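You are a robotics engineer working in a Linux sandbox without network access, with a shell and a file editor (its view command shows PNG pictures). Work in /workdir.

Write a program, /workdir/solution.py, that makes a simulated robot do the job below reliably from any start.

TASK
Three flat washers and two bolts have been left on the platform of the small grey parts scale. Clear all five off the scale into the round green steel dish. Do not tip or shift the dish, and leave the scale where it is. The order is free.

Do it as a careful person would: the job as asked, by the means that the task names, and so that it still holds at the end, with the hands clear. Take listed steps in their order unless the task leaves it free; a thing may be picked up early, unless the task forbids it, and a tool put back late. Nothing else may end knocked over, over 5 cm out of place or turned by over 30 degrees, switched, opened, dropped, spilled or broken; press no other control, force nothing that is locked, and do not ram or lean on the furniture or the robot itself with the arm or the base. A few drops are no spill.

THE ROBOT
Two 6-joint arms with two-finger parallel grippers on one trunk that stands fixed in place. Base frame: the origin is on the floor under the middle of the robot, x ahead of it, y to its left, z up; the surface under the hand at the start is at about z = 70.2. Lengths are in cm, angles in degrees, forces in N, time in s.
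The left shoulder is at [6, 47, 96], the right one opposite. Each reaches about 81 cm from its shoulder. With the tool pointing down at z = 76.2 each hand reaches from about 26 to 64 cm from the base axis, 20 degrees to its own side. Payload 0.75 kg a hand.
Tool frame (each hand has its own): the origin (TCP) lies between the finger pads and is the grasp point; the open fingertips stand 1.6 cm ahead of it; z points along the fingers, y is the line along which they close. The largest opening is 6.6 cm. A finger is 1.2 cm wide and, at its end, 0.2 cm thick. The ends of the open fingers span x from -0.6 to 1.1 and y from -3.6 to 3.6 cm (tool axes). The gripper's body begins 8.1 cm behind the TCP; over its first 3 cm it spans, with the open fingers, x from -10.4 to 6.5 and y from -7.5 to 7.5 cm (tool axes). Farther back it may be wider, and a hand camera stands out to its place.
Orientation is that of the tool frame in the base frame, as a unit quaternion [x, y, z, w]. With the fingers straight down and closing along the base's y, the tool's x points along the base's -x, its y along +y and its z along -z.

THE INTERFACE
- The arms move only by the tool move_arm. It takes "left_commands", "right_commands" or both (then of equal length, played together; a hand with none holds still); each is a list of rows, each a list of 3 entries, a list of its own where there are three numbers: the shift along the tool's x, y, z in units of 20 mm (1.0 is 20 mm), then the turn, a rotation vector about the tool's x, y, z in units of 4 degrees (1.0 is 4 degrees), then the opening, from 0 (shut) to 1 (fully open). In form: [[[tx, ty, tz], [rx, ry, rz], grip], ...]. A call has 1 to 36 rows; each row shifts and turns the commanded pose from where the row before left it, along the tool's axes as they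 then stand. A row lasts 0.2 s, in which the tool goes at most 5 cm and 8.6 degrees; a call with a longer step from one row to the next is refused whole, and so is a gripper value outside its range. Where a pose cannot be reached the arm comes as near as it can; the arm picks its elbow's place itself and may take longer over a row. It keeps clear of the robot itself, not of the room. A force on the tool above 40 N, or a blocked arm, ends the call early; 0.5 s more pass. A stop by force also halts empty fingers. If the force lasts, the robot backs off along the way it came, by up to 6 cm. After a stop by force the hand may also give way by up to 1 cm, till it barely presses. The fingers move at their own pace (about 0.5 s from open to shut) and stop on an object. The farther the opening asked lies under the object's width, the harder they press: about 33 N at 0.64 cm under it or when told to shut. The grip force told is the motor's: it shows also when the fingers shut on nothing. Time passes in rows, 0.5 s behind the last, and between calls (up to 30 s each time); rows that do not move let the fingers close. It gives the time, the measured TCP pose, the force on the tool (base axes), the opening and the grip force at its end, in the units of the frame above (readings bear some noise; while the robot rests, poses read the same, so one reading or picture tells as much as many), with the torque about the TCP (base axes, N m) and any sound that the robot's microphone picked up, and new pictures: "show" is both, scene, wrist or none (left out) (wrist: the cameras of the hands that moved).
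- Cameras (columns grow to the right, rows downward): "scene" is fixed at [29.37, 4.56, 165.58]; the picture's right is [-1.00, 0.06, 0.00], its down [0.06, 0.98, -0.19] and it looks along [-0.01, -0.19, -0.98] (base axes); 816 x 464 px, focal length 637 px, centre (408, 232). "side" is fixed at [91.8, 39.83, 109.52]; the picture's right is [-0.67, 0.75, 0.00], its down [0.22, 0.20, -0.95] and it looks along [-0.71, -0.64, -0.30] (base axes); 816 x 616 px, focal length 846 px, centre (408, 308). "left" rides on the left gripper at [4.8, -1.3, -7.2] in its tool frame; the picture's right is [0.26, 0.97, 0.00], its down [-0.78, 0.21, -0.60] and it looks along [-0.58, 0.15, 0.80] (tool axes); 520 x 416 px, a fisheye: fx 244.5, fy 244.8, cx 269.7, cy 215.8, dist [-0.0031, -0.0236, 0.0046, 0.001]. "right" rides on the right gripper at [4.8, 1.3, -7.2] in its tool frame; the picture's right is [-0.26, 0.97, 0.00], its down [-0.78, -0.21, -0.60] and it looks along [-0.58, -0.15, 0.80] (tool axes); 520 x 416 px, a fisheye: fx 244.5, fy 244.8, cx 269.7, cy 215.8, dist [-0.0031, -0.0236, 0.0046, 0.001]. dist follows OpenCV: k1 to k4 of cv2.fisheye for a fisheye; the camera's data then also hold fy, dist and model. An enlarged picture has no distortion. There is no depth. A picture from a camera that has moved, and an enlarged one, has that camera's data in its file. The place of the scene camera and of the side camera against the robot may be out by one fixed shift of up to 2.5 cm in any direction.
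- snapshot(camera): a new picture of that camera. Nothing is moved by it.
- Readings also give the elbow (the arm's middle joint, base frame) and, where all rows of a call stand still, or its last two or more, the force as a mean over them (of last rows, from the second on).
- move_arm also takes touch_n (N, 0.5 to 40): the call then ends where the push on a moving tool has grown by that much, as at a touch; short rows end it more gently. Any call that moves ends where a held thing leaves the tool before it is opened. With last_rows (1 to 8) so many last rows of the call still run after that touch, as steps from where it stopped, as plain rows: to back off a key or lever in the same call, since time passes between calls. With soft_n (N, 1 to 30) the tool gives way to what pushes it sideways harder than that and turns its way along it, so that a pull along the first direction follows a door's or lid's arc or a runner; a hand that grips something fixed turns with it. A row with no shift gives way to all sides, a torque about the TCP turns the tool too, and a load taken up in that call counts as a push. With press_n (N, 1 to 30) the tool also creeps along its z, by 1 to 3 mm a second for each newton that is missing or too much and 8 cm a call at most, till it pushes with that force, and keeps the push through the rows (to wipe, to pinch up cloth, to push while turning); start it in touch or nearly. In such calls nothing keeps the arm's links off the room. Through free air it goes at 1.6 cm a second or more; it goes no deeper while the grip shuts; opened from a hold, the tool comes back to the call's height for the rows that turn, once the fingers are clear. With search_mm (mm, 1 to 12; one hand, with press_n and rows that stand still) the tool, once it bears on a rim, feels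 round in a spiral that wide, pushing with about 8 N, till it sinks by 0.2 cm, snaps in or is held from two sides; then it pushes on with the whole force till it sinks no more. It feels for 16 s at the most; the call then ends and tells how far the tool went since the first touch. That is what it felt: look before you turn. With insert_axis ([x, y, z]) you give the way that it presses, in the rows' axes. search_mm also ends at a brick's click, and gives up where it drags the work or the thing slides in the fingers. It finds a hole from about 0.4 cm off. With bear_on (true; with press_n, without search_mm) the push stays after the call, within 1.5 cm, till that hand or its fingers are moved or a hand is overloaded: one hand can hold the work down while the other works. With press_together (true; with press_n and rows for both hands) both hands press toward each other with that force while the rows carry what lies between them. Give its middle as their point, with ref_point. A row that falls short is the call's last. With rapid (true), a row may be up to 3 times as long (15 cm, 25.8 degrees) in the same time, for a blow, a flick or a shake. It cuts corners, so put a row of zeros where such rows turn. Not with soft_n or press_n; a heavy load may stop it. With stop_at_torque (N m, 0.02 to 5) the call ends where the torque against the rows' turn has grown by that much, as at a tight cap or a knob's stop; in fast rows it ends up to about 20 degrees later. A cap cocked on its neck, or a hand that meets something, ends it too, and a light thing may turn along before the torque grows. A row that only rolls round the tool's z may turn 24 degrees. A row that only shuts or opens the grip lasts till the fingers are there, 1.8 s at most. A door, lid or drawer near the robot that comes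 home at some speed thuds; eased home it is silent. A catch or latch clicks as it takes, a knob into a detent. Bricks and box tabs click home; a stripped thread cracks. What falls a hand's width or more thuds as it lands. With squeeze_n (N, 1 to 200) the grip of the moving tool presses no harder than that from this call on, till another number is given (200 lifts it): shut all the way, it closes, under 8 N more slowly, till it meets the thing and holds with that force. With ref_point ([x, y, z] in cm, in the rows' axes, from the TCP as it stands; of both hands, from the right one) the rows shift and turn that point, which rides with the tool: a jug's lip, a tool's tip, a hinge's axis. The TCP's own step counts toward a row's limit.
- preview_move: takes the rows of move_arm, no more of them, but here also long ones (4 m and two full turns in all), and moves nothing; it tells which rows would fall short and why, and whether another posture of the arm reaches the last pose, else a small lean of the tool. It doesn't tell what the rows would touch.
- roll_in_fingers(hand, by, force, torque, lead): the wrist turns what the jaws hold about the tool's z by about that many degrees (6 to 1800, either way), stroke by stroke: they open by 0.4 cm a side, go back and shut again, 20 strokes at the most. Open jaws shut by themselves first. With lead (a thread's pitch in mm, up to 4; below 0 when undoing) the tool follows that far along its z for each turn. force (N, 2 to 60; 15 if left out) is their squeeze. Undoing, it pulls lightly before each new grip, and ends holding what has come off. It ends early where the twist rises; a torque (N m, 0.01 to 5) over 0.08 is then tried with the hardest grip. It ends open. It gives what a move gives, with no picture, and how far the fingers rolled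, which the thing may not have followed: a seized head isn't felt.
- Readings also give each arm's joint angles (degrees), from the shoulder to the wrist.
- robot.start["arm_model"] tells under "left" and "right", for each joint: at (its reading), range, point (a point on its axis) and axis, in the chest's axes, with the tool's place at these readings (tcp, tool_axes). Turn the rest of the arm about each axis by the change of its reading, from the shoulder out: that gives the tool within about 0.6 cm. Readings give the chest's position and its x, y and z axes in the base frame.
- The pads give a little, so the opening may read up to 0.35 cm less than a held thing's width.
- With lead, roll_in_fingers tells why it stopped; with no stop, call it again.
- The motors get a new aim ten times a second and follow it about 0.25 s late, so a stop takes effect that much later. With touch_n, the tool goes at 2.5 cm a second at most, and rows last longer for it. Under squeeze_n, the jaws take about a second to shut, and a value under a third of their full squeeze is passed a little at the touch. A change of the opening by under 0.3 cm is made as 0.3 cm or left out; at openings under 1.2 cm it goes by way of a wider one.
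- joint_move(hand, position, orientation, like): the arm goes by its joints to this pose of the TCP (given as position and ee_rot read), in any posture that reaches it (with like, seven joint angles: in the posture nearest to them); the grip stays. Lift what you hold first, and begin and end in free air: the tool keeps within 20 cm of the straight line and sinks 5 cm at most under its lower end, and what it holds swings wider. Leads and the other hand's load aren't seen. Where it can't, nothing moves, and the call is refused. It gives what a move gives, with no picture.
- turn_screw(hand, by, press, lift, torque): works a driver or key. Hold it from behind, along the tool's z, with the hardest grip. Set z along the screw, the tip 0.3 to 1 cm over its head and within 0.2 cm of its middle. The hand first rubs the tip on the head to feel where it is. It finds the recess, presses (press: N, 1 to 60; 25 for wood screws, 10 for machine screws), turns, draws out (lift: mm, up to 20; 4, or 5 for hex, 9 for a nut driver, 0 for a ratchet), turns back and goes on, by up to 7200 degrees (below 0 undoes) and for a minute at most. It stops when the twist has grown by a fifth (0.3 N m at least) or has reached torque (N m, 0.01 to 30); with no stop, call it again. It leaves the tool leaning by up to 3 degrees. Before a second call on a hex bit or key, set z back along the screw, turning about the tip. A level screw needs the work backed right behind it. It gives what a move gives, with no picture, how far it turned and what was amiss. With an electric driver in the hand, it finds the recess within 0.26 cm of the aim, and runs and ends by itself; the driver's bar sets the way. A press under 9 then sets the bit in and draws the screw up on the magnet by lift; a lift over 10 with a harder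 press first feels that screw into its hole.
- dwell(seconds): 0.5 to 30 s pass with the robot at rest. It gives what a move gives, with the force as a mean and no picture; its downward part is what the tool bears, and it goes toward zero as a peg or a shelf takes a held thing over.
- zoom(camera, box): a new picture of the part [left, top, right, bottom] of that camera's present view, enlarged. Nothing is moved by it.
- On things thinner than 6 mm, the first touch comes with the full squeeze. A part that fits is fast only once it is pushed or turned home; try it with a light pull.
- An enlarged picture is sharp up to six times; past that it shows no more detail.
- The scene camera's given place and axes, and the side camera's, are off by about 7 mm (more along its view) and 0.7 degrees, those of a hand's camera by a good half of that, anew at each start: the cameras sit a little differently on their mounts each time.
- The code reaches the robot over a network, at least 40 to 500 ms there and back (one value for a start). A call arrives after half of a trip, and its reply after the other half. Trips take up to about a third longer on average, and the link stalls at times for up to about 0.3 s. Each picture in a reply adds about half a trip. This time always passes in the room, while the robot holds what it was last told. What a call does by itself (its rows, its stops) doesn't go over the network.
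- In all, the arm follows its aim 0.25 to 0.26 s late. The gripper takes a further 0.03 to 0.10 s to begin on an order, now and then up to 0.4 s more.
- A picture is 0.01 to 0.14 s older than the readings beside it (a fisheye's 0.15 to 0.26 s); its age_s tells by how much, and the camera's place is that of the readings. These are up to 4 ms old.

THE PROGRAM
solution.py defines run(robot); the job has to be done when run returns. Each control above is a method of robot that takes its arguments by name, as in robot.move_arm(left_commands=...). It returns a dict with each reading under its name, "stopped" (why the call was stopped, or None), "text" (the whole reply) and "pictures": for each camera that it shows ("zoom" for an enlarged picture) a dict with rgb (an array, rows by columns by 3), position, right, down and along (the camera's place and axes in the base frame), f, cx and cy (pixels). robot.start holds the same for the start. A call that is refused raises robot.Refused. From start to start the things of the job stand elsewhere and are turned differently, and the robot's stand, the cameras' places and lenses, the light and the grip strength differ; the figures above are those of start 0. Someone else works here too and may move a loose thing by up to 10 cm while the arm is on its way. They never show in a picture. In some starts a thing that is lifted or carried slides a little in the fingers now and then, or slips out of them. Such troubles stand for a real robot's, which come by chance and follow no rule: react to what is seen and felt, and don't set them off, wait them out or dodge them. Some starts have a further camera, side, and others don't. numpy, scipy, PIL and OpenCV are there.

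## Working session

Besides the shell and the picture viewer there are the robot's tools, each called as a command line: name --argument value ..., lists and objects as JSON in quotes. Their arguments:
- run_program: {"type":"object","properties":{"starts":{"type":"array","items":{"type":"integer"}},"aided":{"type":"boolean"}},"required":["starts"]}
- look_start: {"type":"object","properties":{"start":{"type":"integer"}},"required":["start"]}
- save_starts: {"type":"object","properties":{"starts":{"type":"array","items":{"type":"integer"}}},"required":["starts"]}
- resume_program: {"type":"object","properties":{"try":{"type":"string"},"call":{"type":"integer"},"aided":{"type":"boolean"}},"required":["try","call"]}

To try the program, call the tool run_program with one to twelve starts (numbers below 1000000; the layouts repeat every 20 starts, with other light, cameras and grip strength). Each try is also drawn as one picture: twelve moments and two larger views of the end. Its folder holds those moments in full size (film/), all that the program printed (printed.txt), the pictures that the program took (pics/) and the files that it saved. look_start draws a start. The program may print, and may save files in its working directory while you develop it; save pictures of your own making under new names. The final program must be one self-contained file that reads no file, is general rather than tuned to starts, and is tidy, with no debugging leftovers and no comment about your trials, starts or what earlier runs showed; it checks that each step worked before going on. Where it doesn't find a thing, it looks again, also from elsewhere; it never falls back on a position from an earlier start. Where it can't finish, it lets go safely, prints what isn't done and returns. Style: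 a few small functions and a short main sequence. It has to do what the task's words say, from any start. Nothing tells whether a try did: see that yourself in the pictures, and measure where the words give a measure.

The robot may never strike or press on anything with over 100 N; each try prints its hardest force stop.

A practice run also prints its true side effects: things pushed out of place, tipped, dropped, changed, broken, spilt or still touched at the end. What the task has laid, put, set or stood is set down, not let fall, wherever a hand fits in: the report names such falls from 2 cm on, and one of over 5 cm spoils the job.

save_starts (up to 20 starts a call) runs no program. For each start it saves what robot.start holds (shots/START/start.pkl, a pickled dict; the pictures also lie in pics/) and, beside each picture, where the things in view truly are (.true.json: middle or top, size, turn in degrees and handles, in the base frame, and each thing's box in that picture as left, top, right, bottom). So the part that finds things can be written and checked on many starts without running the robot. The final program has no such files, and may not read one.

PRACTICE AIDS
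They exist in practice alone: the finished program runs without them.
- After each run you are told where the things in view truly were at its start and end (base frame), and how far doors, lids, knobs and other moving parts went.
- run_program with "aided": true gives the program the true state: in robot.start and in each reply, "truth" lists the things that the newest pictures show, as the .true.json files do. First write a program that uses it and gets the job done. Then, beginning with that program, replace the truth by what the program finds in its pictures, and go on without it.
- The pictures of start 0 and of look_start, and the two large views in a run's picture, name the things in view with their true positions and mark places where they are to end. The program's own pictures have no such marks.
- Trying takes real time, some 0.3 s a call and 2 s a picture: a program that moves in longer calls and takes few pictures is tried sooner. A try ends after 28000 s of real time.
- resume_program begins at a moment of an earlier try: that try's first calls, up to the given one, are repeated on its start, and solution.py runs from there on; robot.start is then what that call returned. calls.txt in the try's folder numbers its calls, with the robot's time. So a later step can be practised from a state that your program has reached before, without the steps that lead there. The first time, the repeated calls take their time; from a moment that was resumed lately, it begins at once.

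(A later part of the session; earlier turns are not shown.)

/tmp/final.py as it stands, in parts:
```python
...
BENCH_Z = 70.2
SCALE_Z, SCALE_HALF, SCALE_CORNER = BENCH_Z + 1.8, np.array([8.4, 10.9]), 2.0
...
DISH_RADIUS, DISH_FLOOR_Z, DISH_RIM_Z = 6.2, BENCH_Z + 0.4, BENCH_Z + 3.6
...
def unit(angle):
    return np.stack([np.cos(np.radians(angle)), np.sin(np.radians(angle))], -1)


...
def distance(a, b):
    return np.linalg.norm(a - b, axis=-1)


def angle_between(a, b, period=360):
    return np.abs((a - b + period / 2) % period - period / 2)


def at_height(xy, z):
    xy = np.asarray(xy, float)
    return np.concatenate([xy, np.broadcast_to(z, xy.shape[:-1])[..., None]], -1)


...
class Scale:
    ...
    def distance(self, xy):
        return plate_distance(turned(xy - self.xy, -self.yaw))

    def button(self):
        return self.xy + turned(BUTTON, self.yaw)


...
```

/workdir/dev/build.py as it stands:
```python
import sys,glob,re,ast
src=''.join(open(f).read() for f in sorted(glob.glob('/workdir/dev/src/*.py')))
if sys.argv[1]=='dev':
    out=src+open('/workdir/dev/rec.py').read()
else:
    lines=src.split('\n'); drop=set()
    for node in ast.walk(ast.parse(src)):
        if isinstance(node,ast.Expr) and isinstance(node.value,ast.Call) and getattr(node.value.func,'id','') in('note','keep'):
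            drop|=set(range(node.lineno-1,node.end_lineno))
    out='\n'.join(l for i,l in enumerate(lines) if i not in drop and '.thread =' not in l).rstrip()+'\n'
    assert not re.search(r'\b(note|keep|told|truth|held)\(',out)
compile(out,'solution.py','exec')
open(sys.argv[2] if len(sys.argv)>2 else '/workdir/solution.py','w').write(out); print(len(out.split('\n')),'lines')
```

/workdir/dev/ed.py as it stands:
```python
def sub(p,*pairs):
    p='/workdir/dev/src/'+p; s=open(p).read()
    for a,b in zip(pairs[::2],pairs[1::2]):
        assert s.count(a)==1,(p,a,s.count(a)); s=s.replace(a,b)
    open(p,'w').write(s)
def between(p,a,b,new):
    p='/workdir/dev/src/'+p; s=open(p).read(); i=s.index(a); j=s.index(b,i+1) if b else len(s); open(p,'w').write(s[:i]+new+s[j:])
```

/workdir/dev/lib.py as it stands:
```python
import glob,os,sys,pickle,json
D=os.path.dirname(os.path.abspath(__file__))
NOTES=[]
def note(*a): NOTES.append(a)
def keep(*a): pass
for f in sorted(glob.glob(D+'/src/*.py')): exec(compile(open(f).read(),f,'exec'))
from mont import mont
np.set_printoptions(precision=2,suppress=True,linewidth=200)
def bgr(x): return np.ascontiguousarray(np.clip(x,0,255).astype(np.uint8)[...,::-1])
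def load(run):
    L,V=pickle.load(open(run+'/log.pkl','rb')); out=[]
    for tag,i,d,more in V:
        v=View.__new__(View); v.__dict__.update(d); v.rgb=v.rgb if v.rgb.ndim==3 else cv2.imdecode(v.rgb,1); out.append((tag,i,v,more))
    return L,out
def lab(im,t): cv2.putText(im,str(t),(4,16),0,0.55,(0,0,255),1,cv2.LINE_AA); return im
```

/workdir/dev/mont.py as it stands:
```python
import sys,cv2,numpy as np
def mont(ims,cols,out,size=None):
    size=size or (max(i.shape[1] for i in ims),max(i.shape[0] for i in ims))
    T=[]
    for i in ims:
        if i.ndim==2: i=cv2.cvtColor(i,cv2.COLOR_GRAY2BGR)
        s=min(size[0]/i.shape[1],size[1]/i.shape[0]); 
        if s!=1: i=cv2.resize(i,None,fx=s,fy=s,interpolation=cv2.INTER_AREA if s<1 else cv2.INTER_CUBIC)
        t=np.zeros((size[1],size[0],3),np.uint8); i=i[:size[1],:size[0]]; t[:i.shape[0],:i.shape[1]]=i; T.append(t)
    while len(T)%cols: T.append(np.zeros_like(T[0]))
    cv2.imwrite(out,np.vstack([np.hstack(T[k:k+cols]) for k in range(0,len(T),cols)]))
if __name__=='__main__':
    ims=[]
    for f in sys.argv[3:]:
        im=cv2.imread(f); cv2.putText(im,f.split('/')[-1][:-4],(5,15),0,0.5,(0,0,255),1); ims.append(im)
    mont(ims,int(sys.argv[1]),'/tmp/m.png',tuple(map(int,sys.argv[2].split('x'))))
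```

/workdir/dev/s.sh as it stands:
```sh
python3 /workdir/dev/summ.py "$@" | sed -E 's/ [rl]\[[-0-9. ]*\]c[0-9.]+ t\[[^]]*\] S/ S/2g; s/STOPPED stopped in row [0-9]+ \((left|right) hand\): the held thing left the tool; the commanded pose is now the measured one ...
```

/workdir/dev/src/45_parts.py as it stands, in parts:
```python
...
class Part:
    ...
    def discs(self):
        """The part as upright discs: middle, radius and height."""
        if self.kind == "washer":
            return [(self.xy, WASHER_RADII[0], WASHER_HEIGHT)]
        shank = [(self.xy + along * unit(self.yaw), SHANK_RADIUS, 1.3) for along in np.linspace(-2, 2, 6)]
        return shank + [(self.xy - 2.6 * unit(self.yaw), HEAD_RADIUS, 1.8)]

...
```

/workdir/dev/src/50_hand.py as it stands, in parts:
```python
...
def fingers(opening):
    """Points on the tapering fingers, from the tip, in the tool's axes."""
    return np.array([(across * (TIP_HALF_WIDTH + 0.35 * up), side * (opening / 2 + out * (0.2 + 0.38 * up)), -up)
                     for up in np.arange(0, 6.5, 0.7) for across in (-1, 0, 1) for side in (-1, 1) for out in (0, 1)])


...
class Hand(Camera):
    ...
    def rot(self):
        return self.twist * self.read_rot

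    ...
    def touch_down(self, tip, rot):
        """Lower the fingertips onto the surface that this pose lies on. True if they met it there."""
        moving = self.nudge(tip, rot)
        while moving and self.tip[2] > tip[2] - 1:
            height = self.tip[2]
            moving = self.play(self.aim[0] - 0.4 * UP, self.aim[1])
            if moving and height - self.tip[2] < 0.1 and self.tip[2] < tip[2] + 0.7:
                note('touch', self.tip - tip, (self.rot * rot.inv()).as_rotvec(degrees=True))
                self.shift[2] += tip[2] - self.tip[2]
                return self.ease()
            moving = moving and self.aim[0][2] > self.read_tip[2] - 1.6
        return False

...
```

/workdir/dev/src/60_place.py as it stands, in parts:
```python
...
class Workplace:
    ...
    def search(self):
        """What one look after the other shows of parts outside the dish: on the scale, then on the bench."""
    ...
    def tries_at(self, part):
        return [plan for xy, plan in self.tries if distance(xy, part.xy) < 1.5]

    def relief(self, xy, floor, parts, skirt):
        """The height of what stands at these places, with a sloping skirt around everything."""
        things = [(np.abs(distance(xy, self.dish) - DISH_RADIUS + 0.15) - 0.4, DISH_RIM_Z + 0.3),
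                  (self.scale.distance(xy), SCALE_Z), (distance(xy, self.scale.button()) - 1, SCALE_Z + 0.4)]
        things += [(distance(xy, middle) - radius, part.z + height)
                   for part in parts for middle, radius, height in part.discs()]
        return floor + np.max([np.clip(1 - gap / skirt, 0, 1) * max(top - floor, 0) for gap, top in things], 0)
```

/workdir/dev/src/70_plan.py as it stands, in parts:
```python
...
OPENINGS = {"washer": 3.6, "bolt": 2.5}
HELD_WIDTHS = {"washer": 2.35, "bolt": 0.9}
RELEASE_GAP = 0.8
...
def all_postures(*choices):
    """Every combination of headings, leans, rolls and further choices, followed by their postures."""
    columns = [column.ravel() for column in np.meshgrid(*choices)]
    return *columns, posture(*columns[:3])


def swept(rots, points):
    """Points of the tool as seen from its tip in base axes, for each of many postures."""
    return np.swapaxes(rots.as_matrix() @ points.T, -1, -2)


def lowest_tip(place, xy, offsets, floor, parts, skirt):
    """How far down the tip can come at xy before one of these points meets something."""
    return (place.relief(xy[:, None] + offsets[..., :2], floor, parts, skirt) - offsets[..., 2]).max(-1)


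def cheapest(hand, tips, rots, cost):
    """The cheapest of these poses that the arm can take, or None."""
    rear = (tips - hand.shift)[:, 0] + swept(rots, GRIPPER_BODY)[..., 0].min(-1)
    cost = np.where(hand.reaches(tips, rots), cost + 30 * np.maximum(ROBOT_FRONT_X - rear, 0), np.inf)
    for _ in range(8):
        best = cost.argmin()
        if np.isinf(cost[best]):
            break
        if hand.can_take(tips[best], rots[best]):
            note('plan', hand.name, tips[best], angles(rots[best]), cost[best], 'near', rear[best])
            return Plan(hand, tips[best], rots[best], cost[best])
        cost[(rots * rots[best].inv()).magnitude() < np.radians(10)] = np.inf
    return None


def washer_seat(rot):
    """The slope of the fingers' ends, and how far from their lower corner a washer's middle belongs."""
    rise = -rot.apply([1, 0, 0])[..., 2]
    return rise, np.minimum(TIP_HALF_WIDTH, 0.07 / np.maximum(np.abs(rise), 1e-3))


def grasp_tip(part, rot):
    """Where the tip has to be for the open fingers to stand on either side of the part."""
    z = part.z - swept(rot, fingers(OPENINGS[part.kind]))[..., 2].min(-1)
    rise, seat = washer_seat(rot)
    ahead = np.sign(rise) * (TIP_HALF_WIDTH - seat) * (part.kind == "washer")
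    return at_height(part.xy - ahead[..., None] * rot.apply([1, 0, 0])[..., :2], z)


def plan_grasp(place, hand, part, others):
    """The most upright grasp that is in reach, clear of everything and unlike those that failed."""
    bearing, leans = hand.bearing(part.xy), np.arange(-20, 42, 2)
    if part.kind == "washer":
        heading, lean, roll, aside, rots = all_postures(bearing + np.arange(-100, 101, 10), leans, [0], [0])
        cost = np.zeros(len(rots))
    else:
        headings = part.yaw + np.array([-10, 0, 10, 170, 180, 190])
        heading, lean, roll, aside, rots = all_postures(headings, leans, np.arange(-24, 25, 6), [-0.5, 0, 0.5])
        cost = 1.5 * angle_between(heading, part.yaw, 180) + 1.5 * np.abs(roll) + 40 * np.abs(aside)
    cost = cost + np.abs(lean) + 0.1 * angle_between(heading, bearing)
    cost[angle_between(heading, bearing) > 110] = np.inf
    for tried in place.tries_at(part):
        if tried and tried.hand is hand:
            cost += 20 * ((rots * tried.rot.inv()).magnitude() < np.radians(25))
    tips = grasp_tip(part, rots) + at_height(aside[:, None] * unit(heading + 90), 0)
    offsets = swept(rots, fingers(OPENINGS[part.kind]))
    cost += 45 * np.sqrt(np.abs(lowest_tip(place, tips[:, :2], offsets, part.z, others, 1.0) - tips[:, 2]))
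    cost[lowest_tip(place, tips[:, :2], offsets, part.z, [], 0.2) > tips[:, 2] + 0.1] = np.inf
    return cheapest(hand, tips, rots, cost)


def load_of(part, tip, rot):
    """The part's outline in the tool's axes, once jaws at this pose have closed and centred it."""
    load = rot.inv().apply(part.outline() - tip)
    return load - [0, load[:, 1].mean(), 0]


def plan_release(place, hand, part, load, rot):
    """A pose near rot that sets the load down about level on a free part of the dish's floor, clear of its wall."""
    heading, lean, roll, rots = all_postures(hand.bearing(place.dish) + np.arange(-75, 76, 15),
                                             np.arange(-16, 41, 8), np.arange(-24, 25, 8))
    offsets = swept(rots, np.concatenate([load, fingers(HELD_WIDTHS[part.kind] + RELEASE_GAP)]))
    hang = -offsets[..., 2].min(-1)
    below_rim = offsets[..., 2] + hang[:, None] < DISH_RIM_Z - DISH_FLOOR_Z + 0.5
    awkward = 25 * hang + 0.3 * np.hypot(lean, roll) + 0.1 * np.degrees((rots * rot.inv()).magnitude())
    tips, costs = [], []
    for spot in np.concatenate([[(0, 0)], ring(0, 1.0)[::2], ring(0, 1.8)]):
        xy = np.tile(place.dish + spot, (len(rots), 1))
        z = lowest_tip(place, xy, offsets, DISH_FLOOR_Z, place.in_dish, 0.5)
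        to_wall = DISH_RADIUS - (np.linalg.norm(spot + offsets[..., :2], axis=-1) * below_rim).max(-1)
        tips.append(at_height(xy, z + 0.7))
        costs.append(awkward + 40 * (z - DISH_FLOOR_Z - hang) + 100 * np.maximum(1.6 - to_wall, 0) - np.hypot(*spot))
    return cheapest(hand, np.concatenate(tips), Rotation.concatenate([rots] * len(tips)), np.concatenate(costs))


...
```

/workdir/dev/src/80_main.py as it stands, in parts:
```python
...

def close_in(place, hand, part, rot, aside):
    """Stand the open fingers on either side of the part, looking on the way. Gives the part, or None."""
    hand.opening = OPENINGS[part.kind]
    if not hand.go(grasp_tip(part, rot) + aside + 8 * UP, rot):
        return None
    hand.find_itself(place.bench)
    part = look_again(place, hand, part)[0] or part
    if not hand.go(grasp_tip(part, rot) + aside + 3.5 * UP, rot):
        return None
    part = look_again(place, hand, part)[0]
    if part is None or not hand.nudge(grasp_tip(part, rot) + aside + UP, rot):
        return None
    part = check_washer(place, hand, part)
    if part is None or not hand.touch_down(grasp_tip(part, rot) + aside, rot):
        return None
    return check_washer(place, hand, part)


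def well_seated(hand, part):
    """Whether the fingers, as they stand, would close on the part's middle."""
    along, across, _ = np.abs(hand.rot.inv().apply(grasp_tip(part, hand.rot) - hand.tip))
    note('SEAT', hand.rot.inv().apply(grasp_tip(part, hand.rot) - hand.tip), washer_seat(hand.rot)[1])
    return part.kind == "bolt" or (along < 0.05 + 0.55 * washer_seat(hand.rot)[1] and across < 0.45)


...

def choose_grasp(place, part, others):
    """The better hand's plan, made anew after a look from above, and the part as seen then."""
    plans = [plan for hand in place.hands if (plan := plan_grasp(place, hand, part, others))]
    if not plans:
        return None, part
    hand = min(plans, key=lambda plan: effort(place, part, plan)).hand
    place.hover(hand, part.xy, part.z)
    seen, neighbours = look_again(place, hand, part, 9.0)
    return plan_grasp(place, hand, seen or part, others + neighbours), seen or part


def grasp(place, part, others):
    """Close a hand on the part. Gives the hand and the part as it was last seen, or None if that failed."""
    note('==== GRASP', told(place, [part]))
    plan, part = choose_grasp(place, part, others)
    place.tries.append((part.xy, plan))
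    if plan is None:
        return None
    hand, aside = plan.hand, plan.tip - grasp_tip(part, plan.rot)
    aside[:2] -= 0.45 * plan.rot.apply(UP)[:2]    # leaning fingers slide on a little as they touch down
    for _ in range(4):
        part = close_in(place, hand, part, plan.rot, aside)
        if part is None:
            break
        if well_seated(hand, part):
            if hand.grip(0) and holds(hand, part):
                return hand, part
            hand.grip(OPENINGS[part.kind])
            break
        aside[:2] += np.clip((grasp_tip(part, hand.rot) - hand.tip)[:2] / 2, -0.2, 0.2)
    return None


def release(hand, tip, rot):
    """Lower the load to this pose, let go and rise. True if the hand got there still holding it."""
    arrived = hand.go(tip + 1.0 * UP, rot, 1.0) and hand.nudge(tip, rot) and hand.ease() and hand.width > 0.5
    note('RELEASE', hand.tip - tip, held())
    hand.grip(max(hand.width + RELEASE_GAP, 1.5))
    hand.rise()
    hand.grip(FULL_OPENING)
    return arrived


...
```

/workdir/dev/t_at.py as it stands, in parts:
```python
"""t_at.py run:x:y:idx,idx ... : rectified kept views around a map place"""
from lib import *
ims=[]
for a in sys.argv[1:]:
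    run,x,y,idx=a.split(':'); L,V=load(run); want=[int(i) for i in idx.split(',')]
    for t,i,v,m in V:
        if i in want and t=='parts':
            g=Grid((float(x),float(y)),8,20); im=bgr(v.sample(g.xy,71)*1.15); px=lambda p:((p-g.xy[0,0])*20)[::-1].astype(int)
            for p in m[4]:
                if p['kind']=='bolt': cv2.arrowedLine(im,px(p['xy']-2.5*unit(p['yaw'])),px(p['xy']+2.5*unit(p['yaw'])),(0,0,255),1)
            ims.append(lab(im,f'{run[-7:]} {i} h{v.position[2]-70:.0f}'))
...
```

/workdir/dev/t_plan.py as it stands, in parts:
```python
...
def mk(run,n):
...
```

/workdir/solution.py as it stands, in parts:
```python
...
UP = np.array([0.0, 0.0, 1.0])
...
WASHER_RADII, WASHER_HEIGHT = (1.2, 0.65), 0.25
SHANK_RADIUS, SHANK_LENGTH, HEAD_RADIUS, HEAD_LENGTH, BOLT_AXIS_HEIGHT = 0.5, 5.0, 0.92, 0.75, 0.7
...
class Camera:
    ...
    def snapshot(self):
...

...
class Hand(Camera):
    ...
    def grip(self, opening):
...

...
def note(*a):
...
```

```bash
cd /workdir; awk -F'[][]' '$2>=365 && $2<=392' runs/016_start65/notes.txt | grep -v preview | cut -c1-250; grep "scale Scale" runs/016_start65/notes.txt | tail -3; python3 - <<'E'
import sys; sys.path.insert(0,'/workdir/dev')
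from lib import *
L,V=pickle.load(open('/workdir/runs/016_start65/log.pkl','rb'))
for i in (384,385,386,387): print(i,L[i][0],L[i][2].get('text','')[:420].replace('\n',' | '))
E
python3 dev/t_at.py runs/016_start66:39.2:-11.4:248,270 runs/016_start67:31.9:-14.9:412 runs/016_start63:38.9:0.3:327,339,344,346
```

```text
[365] seen by right w[24.7   4.15] s0.74 | b[22.3  2.9]116 s0.77 | b[24.7  6.6]144 s0.76
[365] DELIVERED {'washer': 2, 'bolt': 2}
[366] play r tip [ 30.26 -46.74  98.48] lag [-0.74  0.27 -0.52] w 6.59 Fz -5.90
[367] seen by scene w[38.23 -1.81] s0.77
[367] ==== GRASP w[38.23 -1.81] s0.77
[369] plan right [38.23 -1.81 70.2 ] [35.  0.  0.] 40.24 near 33.14
[371] plan right [25.2   3.2  71.55] [40.  0.  0.] 9.56 near 19.68
[372] play r tip [34.69 -6.92 92.02] lag [-0.15 -0.36  0.02] w 5.00 Fz -3.00
[373] locate 191 171 [ 0.15 -0.   -0.22 -0.36 -0.49 -0.01]
[373] found itself right [-1.01  0.53  0.41] [ 1.36 -1.38  0.84]
[374] seen by right w[38.18 -1.86] s0.85
[376] plan right [38.18 -1.86 70.2 ] [35.  0.  0.] 36.85 near 32.88
[377] play r tip [37.93 -1.91 78.22] lag [-0.25 -0.06  0.02] w 3.60 Fz 1.70
[378] locate 77 75 [ 0.01  0.14 -0.2  -0.04  0.15  0.06]
[378] found itself right [-1.02  0.67  0.2 ] [ 1.32 -1.22  0.9 ]
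[379] seen by right w[38.18 -1.81] s0.77
[380] play r tip [37.96 -1.8  73.82] lag [-0.22  0.01  0.12] w 3.60 Fz 5.30
[381] seen by right w[38.23 -1.76] s0.72
[382] play r tip [38.15 -1.73 71.27] lag [-0.3   0.04  0.19] w 3.60 Fz 6.30
[383] seen by right w[38.18 -1.86] s0.49
[384] play r tip [38.24 -1.66 71.11] lag [-0.24  0.24  1.1 ] w 3.64 Fz 16.00
[385] play r tip [38.27 -1.61 71.1 ] lag [-0.21  0.29  1.49] w 3.64 Fz 21.80
[386] STOPPED stopped in row 2 (right hand): the force on the tool passed its limit at 40 N (the readings are from after the stop); the commanded pose is now the measured one [] [38.27 -1.56 71.11] 3.64
[387] play r tip [38.61 -1.27 71.09] lag [0.13 0.63 1.88] w 3.64 Fz 16.30
[388] play r tip [38.29 -1.79 80.75] lag [-0.32 -0.52 -2.05] w 3.60 Fz -9.00
[389] play r tip [33.6  -8.23 92.84] lag [-0.05  0.07 -1.16] w 3.60 Fz 0.00
[390] play r tip [ 31.42 -46.9   98.58] lag [ 0.42  0.11 -0.42] w 6.59 Fz 1.40
[391] spot_scale 1.74
[392] scale Scale(xy=array([49.31, -0.89]), yaw=np.float64(27.532178409300823)) 1.00
[347] scale Scale(xy=array([48.86, -0.92]), yaw=np.float64(29.930207862624833)) 1.00
[392] scale Scale(xy=array([49.31, -0.89]), yaw=np.float64(27.532178409300823)) 1.00
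[459] scale Scale(xy=array([49.31, -0.89]), yaw=np.float64(27.539305746702816)) 1.00
384 move_arm t: 459.5 | left_position: [31.82, 46.1, 100.56] | left_ee_rot: [0.008, 1.0, -0.006, 0.023] | left_force: [-1.1, -0.6, 0.7] | left_torque: [-0.05, 0.0, -0.03] | left_grip_width: 6.59 | left_grasp_force: 0.0 | left_joint angles: [1.4, -19.7, 0.0, 120.7, 0.7, 76.4, 0.2] | left_elbow: [1.51, 47.1, 126.31] | right_position: [39.63, -2.08, 72.5] | right_ee_rot: [-0.281, 0.959, -0.007, -0.013] | right_force: [-8.8, -9.6, 16.0] | right_torque: [-0.
385 move_arm t: 460.5 | left_position: [31.82, 46.1, 100.56] | left_ee_rot: [0.008, 1.0, -0.006, 0.023] | left_force: [-1.5, 1.0, 0.2] | left_torque: [-0.03, 0.04, -0.06] | left_grip_width: 6.59 | left_grasp_force: 0.1 | left_joint angles: [1.4, -19.7, 0.0, 120.7, 0.7, 76.4, 0.2] | left_elbow: [1.51, 47.1, 126.31] | right_position: [39.66, -2.04, 72.49] | right_ee_rot: [-0.28, 0.96, -0.006, -0.012] | right_force: [-17.2, -20.5, 21.8] | right_torque: [-0
386 move_arm t: 461.7 | left_position: [31.82, 46.11, 100.55] | left_ee_rot: [0.008, 1.0, -0.006, 0.023] | left_force: [-2.5, 0.3, -0.7] | left_torque: [0.02, -0.17, -0.01] | left_grip_width: 6.59 | left_grasp_force: 0.1 | left_joint angles: [1.4, -19.7, 0.0, 120.7, 0.7, 76.4, 0.2] | left_elbow: [1.51, 47.1, 126.31] | right_position: [39.66, -1.99, 72.5] | right_ee_rot: [-0.276, 0.961, -0.007, -0.011] | right_force: [-2.4, -2.2, 2.2] | right_torque: [0.
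387 move_arm t: 463.3 | left_position: [31.83, 46.1, 100.56] | left_ee_rot: [0.008, 1.0, -0.006, 0.023] | left_force: [-0.9, -0.4, -1.9] | left_torque: [0.02, -0.13, 0.02] | left_grip_width: 6.59 | left_grasp_force: 0.1 | left_joint angles: [1.4, -19.7, 0.0, 120.7, 0.7, 76.4, 0.2] | left_elbow: [1.51, 47.1, 126.31] | right_position: [39.97, -1.72, 72.49] | right_ee_rot: [-0.284, 0.959, -0.002, 0.0] | right_force: [-14.8, -15.7, 16.3] | right_torque: [0.
```

View /tmp/m.png

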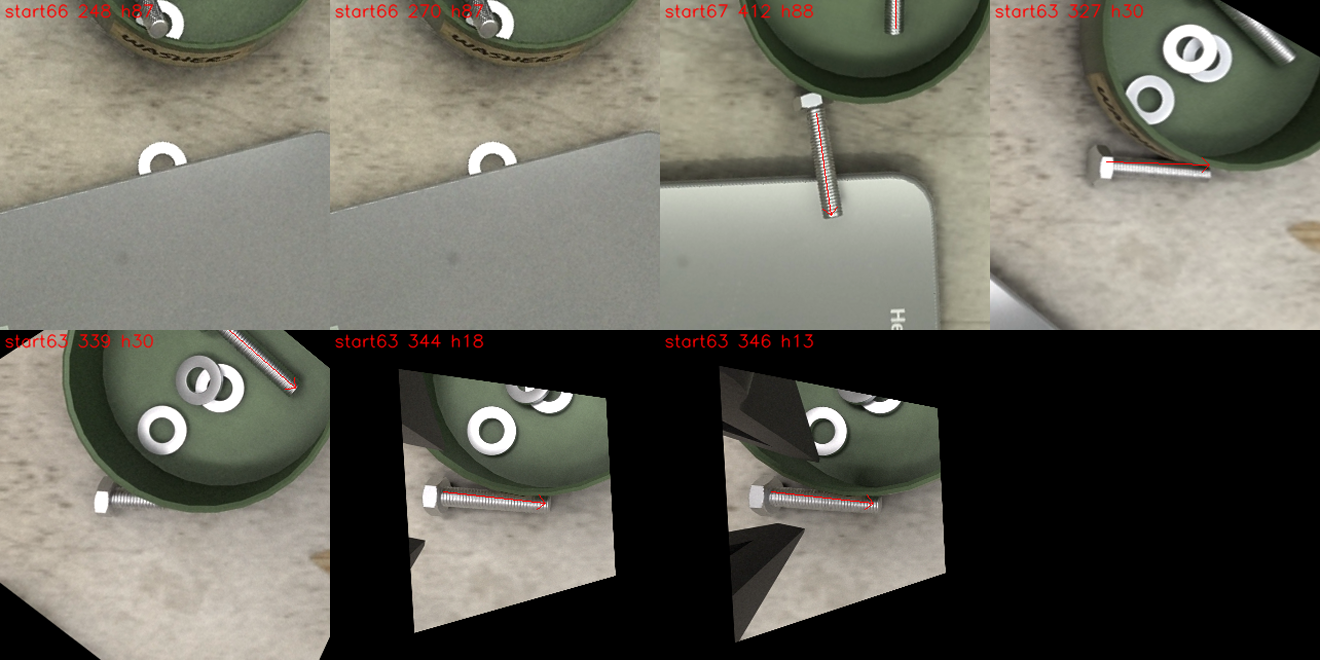

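```bash
cd /workdir/dev; python3 - <<'E'
import re,glob,numpy as np
pre=[];at=[]
for f in glob.glob('/workdir/runs/01[2-6]_*/notes.txt'):
    N=open(f).read().split('\n')
    for j,l in enumerate(N):
        if '] touch' in l and 'lag' in N[j-1] and 'lag' in N[j-2]:
            g=lambda s:float(re.search(r'lag \[(.*?)\]',s).group(1).split()[-1]); pre.append(g(N[j-2])); at.append(g(N[j-1]))
print(len(pre),np.percentile(pre,[0,5,50,95,99,100]),np.percentile(at,[0,5,50,95,99,100]))
E
grep -h -B2 "STOPPED.*force" /workdir/runs/0*/notes.txt | cut -c1-130; cat t_plan.py
```

```text
344 [-0.13    0.29    0.67    1.03    1.1257  1.29  ] [0.2    0.69   1.055  1.43   1.5157 1.67  ]
[132] seen by right w[ 35.16 -14.93] s0.81
[132] SEAT [ 0.02 -0.1  -0.01] 0.50
[133] STOPPED stopped in row 1 (right hand): the force on the tool passed its limit at 40 N (the readings are from after the stop)
--
[140] play l tip [51.51  8.19 75.86] lag [0.3  0.13 0.24] w 2.50 Fz 3.50
[141] seen by left b[51.4   7.86]20 s0.89
[142] STOPPED stopped in row 4 (left hand): the force on the tool passed its limit at 40 N (the readings are from after the stop);
--
[186] play l tip [52.03  5.41 72.14] lag [ 0.16 -0.31  0.7 ] w 2.48 Fz 5.90
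[186] SEAT [ 0.06  0.04 -0.03] 0.50
[187] STOPPED stopped in row 3 (left hand): the force on the tool passed its limit at 40 N (the readings are from after the stop);
--
[519] play l tip [30.36  3.63 75.22] lag [-0.08  0.7  -1.76] w 1.21 Fz -10.60
[519]    low point 75.07 
[520] STOPPED stopped in row 4 (left hand): the force on the tool passed its limit at 40 N (the readings are from after the stop);
--
[384] play r tip [38.24 -1.66 71.11] lag [-0.24  0.24  1.1 ] w 3.64 Fz 16.00
[385] play r tip [38.27 -1.61 71.1 ] lag [-0.21  0.29  1.49] w 3.64 Fz 21.80
[386] STOPPED stopped in row 2 (right hand): the force on the tool passed its limit at 40 N (the readings are from after the stop)
from lib import *
import lib,time
class R:
    def __init__(s,n): s.start=pickle.load(open(f'../shots/{n}/start.pkl','rb'))
    def preview_move(s,**k): return {'text':''}
lib.angles=lambda r:np.round(r.as_euler('ZXY',degrees=True))
def mk(run,n):
    L,V=load(run); m=[x for x in V if x[0]=='parts'][-1][3]
    pl=Workplace.__new__(Workplace); r=R(n); pl.hands=[Hand(r,'left'),Hand(r,'right')]; pl.scale=Scale(*m[3]); pl.dish=[x[1] for x in m[5] if x[0]=='washer dish'][0]; pl.tries=[]; pl.in_dish=[]
    return pl
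def show(pl,p,oth):
    for h in pl.hands:
        t=time.time(); P=plan_grasp(pl,h,p,oth)
        print(h.name,P and (lib.angles(P.rot),P.tip-grasp_tip(p,P.rot),round(P.cost,1)),round(time.time()-t,2),'edge',pl.scale.distance(p.xy))
pl=mk('../runs/011_start13',13); show(pl,Part('bolt',np.array([40.3,0.57]),BENCH_Z,1,60),[])
pl=mk('../runs/010_start9',9); show(pl,Part('bolt',np.array([56.17,-0.66]),SCALE_Z,1,16),[Part('bolt',np.array([53.8,-4.0]),SCALE_Z,1,22)])
pl=mk('../runs/010_start11',11); show(pl,Part('bolt',np.array([46.74,-10.5]),SCALE_Z,1,32),[Part('bolt',np.array([49.2,-7.5]),SCALE_Z,1,20)])
```

```bash
cd /workdir/dev; cp -r src /tmp/src_before_clear; python3 - <<'E'
from ed import *
sub('50_hand.py','self.aim[0][2] > self.read_tip[2] - 1.6','self.aim[0][2] > self.read_tip[2] - 1.4')
between('60_place.py','    def relief(self',None,'''    def clearance(self, points, floor, parts):
        """How far each set of points keeps from the dish, the scale, its button and these parts."""
        xy, z = points[..., :2], points[..., 2]
        things = [(distance(xy, self.dish) - DISH_RADIUS, DISH_RIM_Z), (self.scale.distance(xy), SCALE_Z),
                  (distance(xy, self.scale.button()) - 1, SCALE_Z + 0.4)]
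        things += [(distance(xy, middle) - radius, part.z + height)
                   for part in parts for middle, radius, height in part.discs()]
        gaps = [np.hypot(np.maximum(gap, 0), np.maximum(z - top, 0)) for gap, top in things if top > floor]
        return np.min(gaps, (0, -1))

    def dish_relief(self, xy):
        """The height of the dish and of what lies in it, with a sloping skirt around everything."""
        things = [(DISH_RADIUS - 0.55 - distance(xy, self.dish), DISH_RIM_Z + 0.3 - DISH_FLOOR_Z)]
        things += [(distance(xy, middle) - radius, height)
                   for part in self.in_dish for middle, radius, height in part.discs()]
        return DISH_FLOOR_Z + np.max([np.clip(1 - 2 * gap, 0, 1) * height for gap, height in things], 0)


''')
between('70_plan.py','def lowest_tip','def cheapest','')
between('70_plan.py','def plan_grasp','def load_of','''def grasp_choices(part, bearing):
    """Headings, postures, shifts from the part's middle and costs of all the ways to close on it.

    The far shifts stand one finger on a washer's rim, so that the closing jaws draw it out of a corner.
    """
    leans = np.arange(-20, 42, 2)
    if part.kind == "washer":
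        heading, lean, _, aside, rots = all_postures(bearing + np.arange(-100, 101, 10), leans, [0], [-2.8, 0, 2.8])
        along, cost = 0 * aside, 30 * np.abs(aside)
    else:
        heading, lean, roll, along, aside, rots = all_postures(
            part.yaw + np.array([-10, 0, 10, 170, 180, 190]), leans[::2], np.arange(-24, 25, 6),
            [-1.2, 0, 1.2], [-0.6, 0, 0.6])
        cost = 1.5 * angle_between(heading, part.yaw, 180) + 1.5 * np.abs(roll) + 30 * np.hypot(along / 2, aside)
    shifts = along[:, None] * unit(heading) + aside[:, None] * unit(heading + 90)
    return heading, rots, at_height(shifts, 0), cost + np.abs(lean)


def plan_grasp(place, hand, part, others):
    """The most upright grasp that is in reach, clear of everything and unlike those that failed."""
    bearing = hand.bearing(part.xy)
    heading, rots, shifts, cost = grasp_choices(part, bearing)
    tips = grasp_tip(part, rots) + shifts
    points = tips[:, None] + swept(rots, fingers(OPENINGS[part.kind]))
    cost += 0.1 * angle_between(heading, bearing) + 90 * np.maximum(0.8 - place.clearance(points, part.z, others), 0)
    cost[(angle_between(heading, bearing) > 110) | (place.clearance(points, part.z, []) < 0.25)] = np.inf
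    for tried in place.tries_at(part):
        if tried and tried.hand is hand:
            cost += 20 * ((rots * tried.rot.inv()).magnitude() < np.radians(25))
    return cheapest(hand, tips, rots, cost)


''')
sub('70_plan.py','''        xy = np.tile(place.dish + spot, (len(rots), 1))
        z = lowest_tip(place, xy, offsets, DISH_FLOOR_Z, place.in_dish, 0.5)
''','''        z = (place.dish_relief(place.dish + spot + offsets[..., :2]) - offsets[..., 2]).max(-1)
''','tips.append(at_height(xy, z + 0.7))','tips.append(at_height(np.tile(place.dish + spot, (len(z), 1)), z + 0.7))')
E
cat > t_plan2.py <<'E'
exec(open('t_plan.py').read().split("pl=mk('../runs/011")[0])
def best(pl,p,oth=[]):
    P=[x for x in (plan_grasp(pl,h,p,oth) for h in pl.hands) if x]
    if not P: return 'NONE'
    P=min(P,key=lambda x:x.cost); pts=(P.tip+P.rot.apply(fingers(OPENINGS[p.kind])))[None]
    h,r,l=P.rot.as_euler('ZXY',degrees=True)
    return f"{P.hand.name[0]} h{h:.0f} l{(180-l+180)%360-180:.0f} r{r:.0f} sh{(P.tip-grasp_tip(p,P.rot))[:2].round(1)} c{P.cost:.0f} cl{pl.clearance(pts,p.z,oth)[0]:.2f}"
if __name__=='__main__':
    t=time.time()
    pl=mk('../runs/011_start13',13); print('wedge',best(pl,Part('bolt',np.array([40.3,0.57]),BENCH_Z,1,60)),time.time()-t)
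    pl=mk('../runs/010_start9',9); print('pair',best(pl,Part('bolt',np.array([56.17,-0.66]),SCALE_Z,1,16),[Part('bolt',np.array([53.8,-4.0]),SCALE_Z,1,22)]))
    pl=mk('../runs/016_start66',6); print('under',best(pl,Part('washer',np.array([39.16,-11.43]),BENCH_Z,1)))
    pl=mk('../runs/016_start67',7); print('propped',best(pl,Part('bolt',np.array([31.89,-14.92]),BENCH_Z,1,8)))
    pl=mk('../runs/016_start65',5); pl.scale=Scale(np.array([48.86,-0.92]),29.9); print('edge',best(pl,Part('washer',np.array([38.18,-1.86]),BENCH_Z,1)))
    pl=mk('../runs/016_start64',4)
    for a in(-60,-20,20):
        for r in(1.2,1.6,2.0,2.5): print('washer at dish',a,r,best(pl,Part('washer',pl.dish+(6.2+r)*unit(a),BENCH_Z,1)))
    for a in(-40,10):
      for gap in(0,0.4,0.8):
        for s in(-2.5,-1,0.5,2.5):
            p=Part('bolt',pl.dish+6.7*unit(a)+s*unit(a+90),BENCH_Z,1,a+90)
            while min(distance(m,pl.dish)-r for m,r,_ in p.discs())<6.2+gap: p.xy=p.xy+0.05*unit(a)
            print('bolt at dish',a,gap,s,best(pl,p))
E
python3 t_plan2.py
```

```text
wedge r h60 l0 r-18 sh[-1.1 -0.7] c98 cl0.30 1.2934033870697021
pair l h16 l24 r-24 sh[-0.2  0.6] c84 cl1.14
under r h127 l2 r0 sh[-2.2 -1.7] c141 cl0.27
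propped r h8 l0 r0 sh[-1.2 -0.2] c62 cl0.36
edge r h35 l8 r0 sh[0. 0.] c51 cl0.34
washer at dish -60 1.2 r h115 l20 r0 sh[0. 0.] c50 cl0.54
washer at dish -60 1.6 r h115 l18 r0 sh[0. 0.] c24 cl0.85
washer at dish -60 2.0 r h114 l8 r0 sh[0. 0.] c14 cl0.83
washer at dish -60 2.5 r h124 l0 r0 sh[0. 0.] c7 cl0.86
washer at dish -20 1.2 r h-15 l-20 r0 sh[0. 0.] c51 cl0.53
washer at dish -20 1.6 r h-16 l-16 r0 sh[0. 0.] c23 cl0.80
washer at dish -20 2.0 r h-16 l-8 r0 sh[0. 0.] c15 cl0.89
washer at dish -20 2.5 r h-17 l0 r0 sh[0. 0.] c7 cl0.88
washer at dish 20 1.2 l h-160 l16 r0 sh[0. 0.] c49 cl0.55
washer at dish 20 1.6 l h21 l-14 r0 sh[0. 0.] c22 cl0.84
washer at dish 20 2.0 r h17 l-6 r0 sh[0. 0.] c10 cl0.80
washer at dish 20 2.5 r h17 l0 r0 sh[0. 0.] c4 cl0.89
bolt at dish -40 0 -2.5 r h50 l12 r24 sh[-0.3 -1.3] c90 cl0.62
bolt at dish -40 0 -1 r h60 l24 r24 sh[-0.1 -1.3] c149 cl0.27
bolt at dish -40 0 0.5 r h40 l-16 r24 sh[1.3 0.3] c143 cl0.25
bolt at dish -40 0 2.5 r h50 l0 r24 sh[1.2 0.5] c62 cl0.80
bolt at dish -40 0.4 -2.5 r h50 l4 r24 sh[-0.3 -1.3] c66 cl0.84
bolt at dish -40 0.4 -1 r h50 l0 r24 sh[-0.3 -1.3] c101 cl0.37
bolt at dish -40 0.4 0.5 r h50 l0 r24 sh[1.2 0.5] c95 cl0.43
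bolt at dish -40 0.4 2.5 r h50 l0 r18 sh[1.2 0.5] c53 cl0.84
bolt at dish -40 0.8 -2.5 r h50 l0 r18 sh[-0.3 -1.3] c54 cl0.79
bolt at dish -40 0.8 -1 r h50 l0 r24 sh[-0.3 -1.3] c65 cl0.76
bolt at dish -40 0.8 0.5 r h50 l0 r24 sh[ 0.5 -0.4] c61 cl0.73
bolt at dish -40 0.8 2.5 r h50 l0 r12 sh[1.2 0.5] c44 cl0.83
bolt at dish 10 0 -2.5 r h100 l12 r24 sh[ 0.8 -1.1] c94 cl0.62
bolt at dish 10 0 -1 r h110 l24 r24 sh[ 1.  -0.9] c154 cl0.27
bolt at dish 10 0 0.5 l h-90 l16 r-24 sh[0.6 1.2] c145 cl0.25
bolt at dish 10 0 2.5 l h-80 l4 r-24 sh[0.4 1.3] c68 cl0.88
bolt at dish 10 0.4 -2.5 r h100 l4 r24 sh[ 0.8 -1.1] c70 cl0.84
bolt at dish 10 0.4 -1 r h100 l4 r24 sh[ 0.8 -1.1] c105 cl0.41
bolt at dish 10 0.4 0.5 l h-80 l12 r-24 sh[0.4 1.3] c104 cl0.48
bolt at dish 10 0.4 2.5 l h-80 l0 r-18 sh[0.4 1.3] c55 cl0.84
bolt at dish 10 0.8 -2.5 r h100 l0 r18 sh[ 0.8 -1.1] c58 cl0.79
bolt at dish 10 0.8 -1 r h100 l8 r24 sh[ 0.8 -1.1] c74 cl0.81
bolt at dish 10 0.8 0.5 l h-80 l12 r-24 sh[0.4 1.3] c75 cl0.87
bolt at dish 10 0.8 2.5 l h-80 l0 r-12 sh[0.4 1.3] c46 cl0.83
```

```bash
cd /workdir/dev; python3 - <<'E'
from ed import *
sub('70_plan.py','[-2.8, 0, 2.8]','[-2.9, 0, 2.9]',
'HELD_WIDTHS = {"washer": 2.35, "bolt": 0.9}','HELD_WIDTHS = {"washer": 2 * WASHER_RADII[0], "bolt": 2 * SHANK_RADIUS}',
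'fingers(HELD_WIDTHS[part.kind] + RELEASE_GAP)','fingers(HELD_WIDTHS[part.kind] + RELEASE_GAP)')
between('80_main.py','def well_seated','def choose_grasp','''def well_seated(hand, part, miss):
    """Whether fingers that stand so far from their aim would still close well on the part."""
    along, across, _ = np.abs(hand.rot.inv().apply(miss))
    note('SEAT', hand.rot.inv().apply(miss), washer_seat(hand.rot)[1])
    return part.kind == "bolt" or (along < 0.05 + 0.55 * washer_seat(hand.rot)[1] and across < 0.45)


def holds(hand, part):
    return hand.opening == 0 and -0.4 < hand.width - HELD_WIDTHS[part.kind] < 0.05


''')
between('80_main.py','    hand, aside = plan.hand, plan.tip','def release(','''    hand, shift = plan.hand, plan.tip - grasp_tip(part, plan.rot)
    allowance = -0.45 * plan.rot.apply(UP)[:2]    # leaning fingers slide on a little as they touch down
    for _ in range(4):
        part = close_in(place, hand, part, plan.rot, shift + at_height(allowance, 0))
        if part is None:
            break
        miss = grasp_tip(part, hand.rot) + shift - hand.tip
        if well_seated(hand, part, miss):
            if hand.grip(0) and holds(hand, part):
                return hand, part
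            if hand.width > 0.2:
                hand.grip(OPENINGS[part.kind])
            break
        allowance += np.clip(miss[:2] / 2, -0.2, 0.2)
    return None


''')
s=open('src/80_main.py').read()
a,b=s.index('def close_in'),s.index('def well_seated')
open('src/80_main.py','w').write(s[:a]+s[a:b].replace('aside','shift')+s[b:])
E
python3 - <<'E'
import pickle
S=pickle.load(open('/workdir/shots/0/start.pkl','rb'))
am={h:{'point':S['arm_model'][h]['point']} for h in('left','right')}
open('/workdir/dev/resume.py','w').write(f'''_run2=run
class Shim:
    def __init__(s,r):
        s._r=r; s.start=dict(r.start); s.Refused=r.Refused
        s.start['pictures']={{c:r.snapshot(camera=c)['pictures'][c] for c in('scene','left','right')}}
        s.start['arm_model']={am!r}
    def __getattr__(s,n): return getattr(s._r,n)
def run(robot): _run2(Shim(robot))
''')
E
cat resume.py | cut -c1-200; python3 build.py dev; cat resume.py >> ../solution.py; for r in 63 65 66 67; do echo $r; grep -n "spot_scale" ../runs/016_start$r/notes.txt | cut -d: -f2 | cut -d' ' -f1 | tr '\n' ' '; echo; done; sed -n '222,228p' ../runs/016_start66/calls.txt
```

```text
_run2=run
class Shim:
    def __init__(s,r):
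        s._r=r; s.start=dict(r.start); s.Refused=r.Refused
        s.start['pictures']={c:r.snapshot(camera=c)['pictures'][c] for c in('scene','left','right')}
        s.start['arm_model']={'left': {'point': [[6.0, 47.0, -4.8], [6.0, 47.0, 0.0], [6.0, 47.0, 0.0], [14.9, 35.66, 26.98], [27.23, 19.95, 27.88], [33.4, 12.09, 28.33], [33.33, 12.21, 17.85]]}, 'rig
    def __getattr__(s,n): return getattr(s._r,n)
def run(robot): _run2(Shim(robot))
1090 lines
63
[3] [6] [48] [88] [137] [178] [225] [296] [381] [450] [526] 
65
[3] [6] [53] [95] [134] [183] [226] [280] [346] [391] [458] 
66
[3] [6] [46] [87] [136] [176] [226] [249] [271] [294] [316] 
67
[3] [6] [46] [67] [122] [161] [208] [255] [320] [391] [413] [435] [457] [479] [545] [611] 
222 343.2 s snapshot
223 344.0 s zoom
224 347.5 s move_arm
225 350.7 s move_arm
226 351.2 s snapshot
227 352.2 s zoom
228 353.1 s snapshot
```

```bash
cd /workdir && ls && ls dev dev/src && wc -l dev/src/*.py solution.py && ls runs | tail -20
```

```text
dev
pics
runs
shots
solution.py
start0
dev:
an1.py
build.py
drop.py
drop2.py
ed.py
lean.py
lib.py
mont.py
p1.py
p2.py
p3.py
probe_lib.py
rec.py
resume.py
s.sh
src
summ.py
t_at.py
t_det.py
t_dish.py
t_force.py
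t_gap.py
t_loc.py
t_parts.py
t_plan.py
t_plan2.py
t_reg.py
t_scene.py
t_seat.py
t_slide.py
t_truth.py
t_views.py
vis0.py

dev/src:
10_head.py
20_view.py
30_scene.py
40_map.py
45_parts.py
50_hand.py
60_place.py
70_plan.py
80_main.py
   21 dev/src/10_head.py
  107 dev/src/20_view.py
   74 dev/src/30_scene.py
   71 dev/src/40_map.py
  120 dev/src/45_parts.py
  246 dev/src/50_hand.py
  137 dev/src/60_place.py
  118 dev/src/70_plan.py
  151 dev/src/80_main.py
 1097 solution.py
 2142 total
014_start28
014_start29
014_start37
014_start39
015_start14
015_start21
015_start22
015_start34
015_start37
015_start39
016_start60
016_start61
016_start62
016_start63
016_start64
016_start65
016_start66
016_start67
016_start75
016_start76
```

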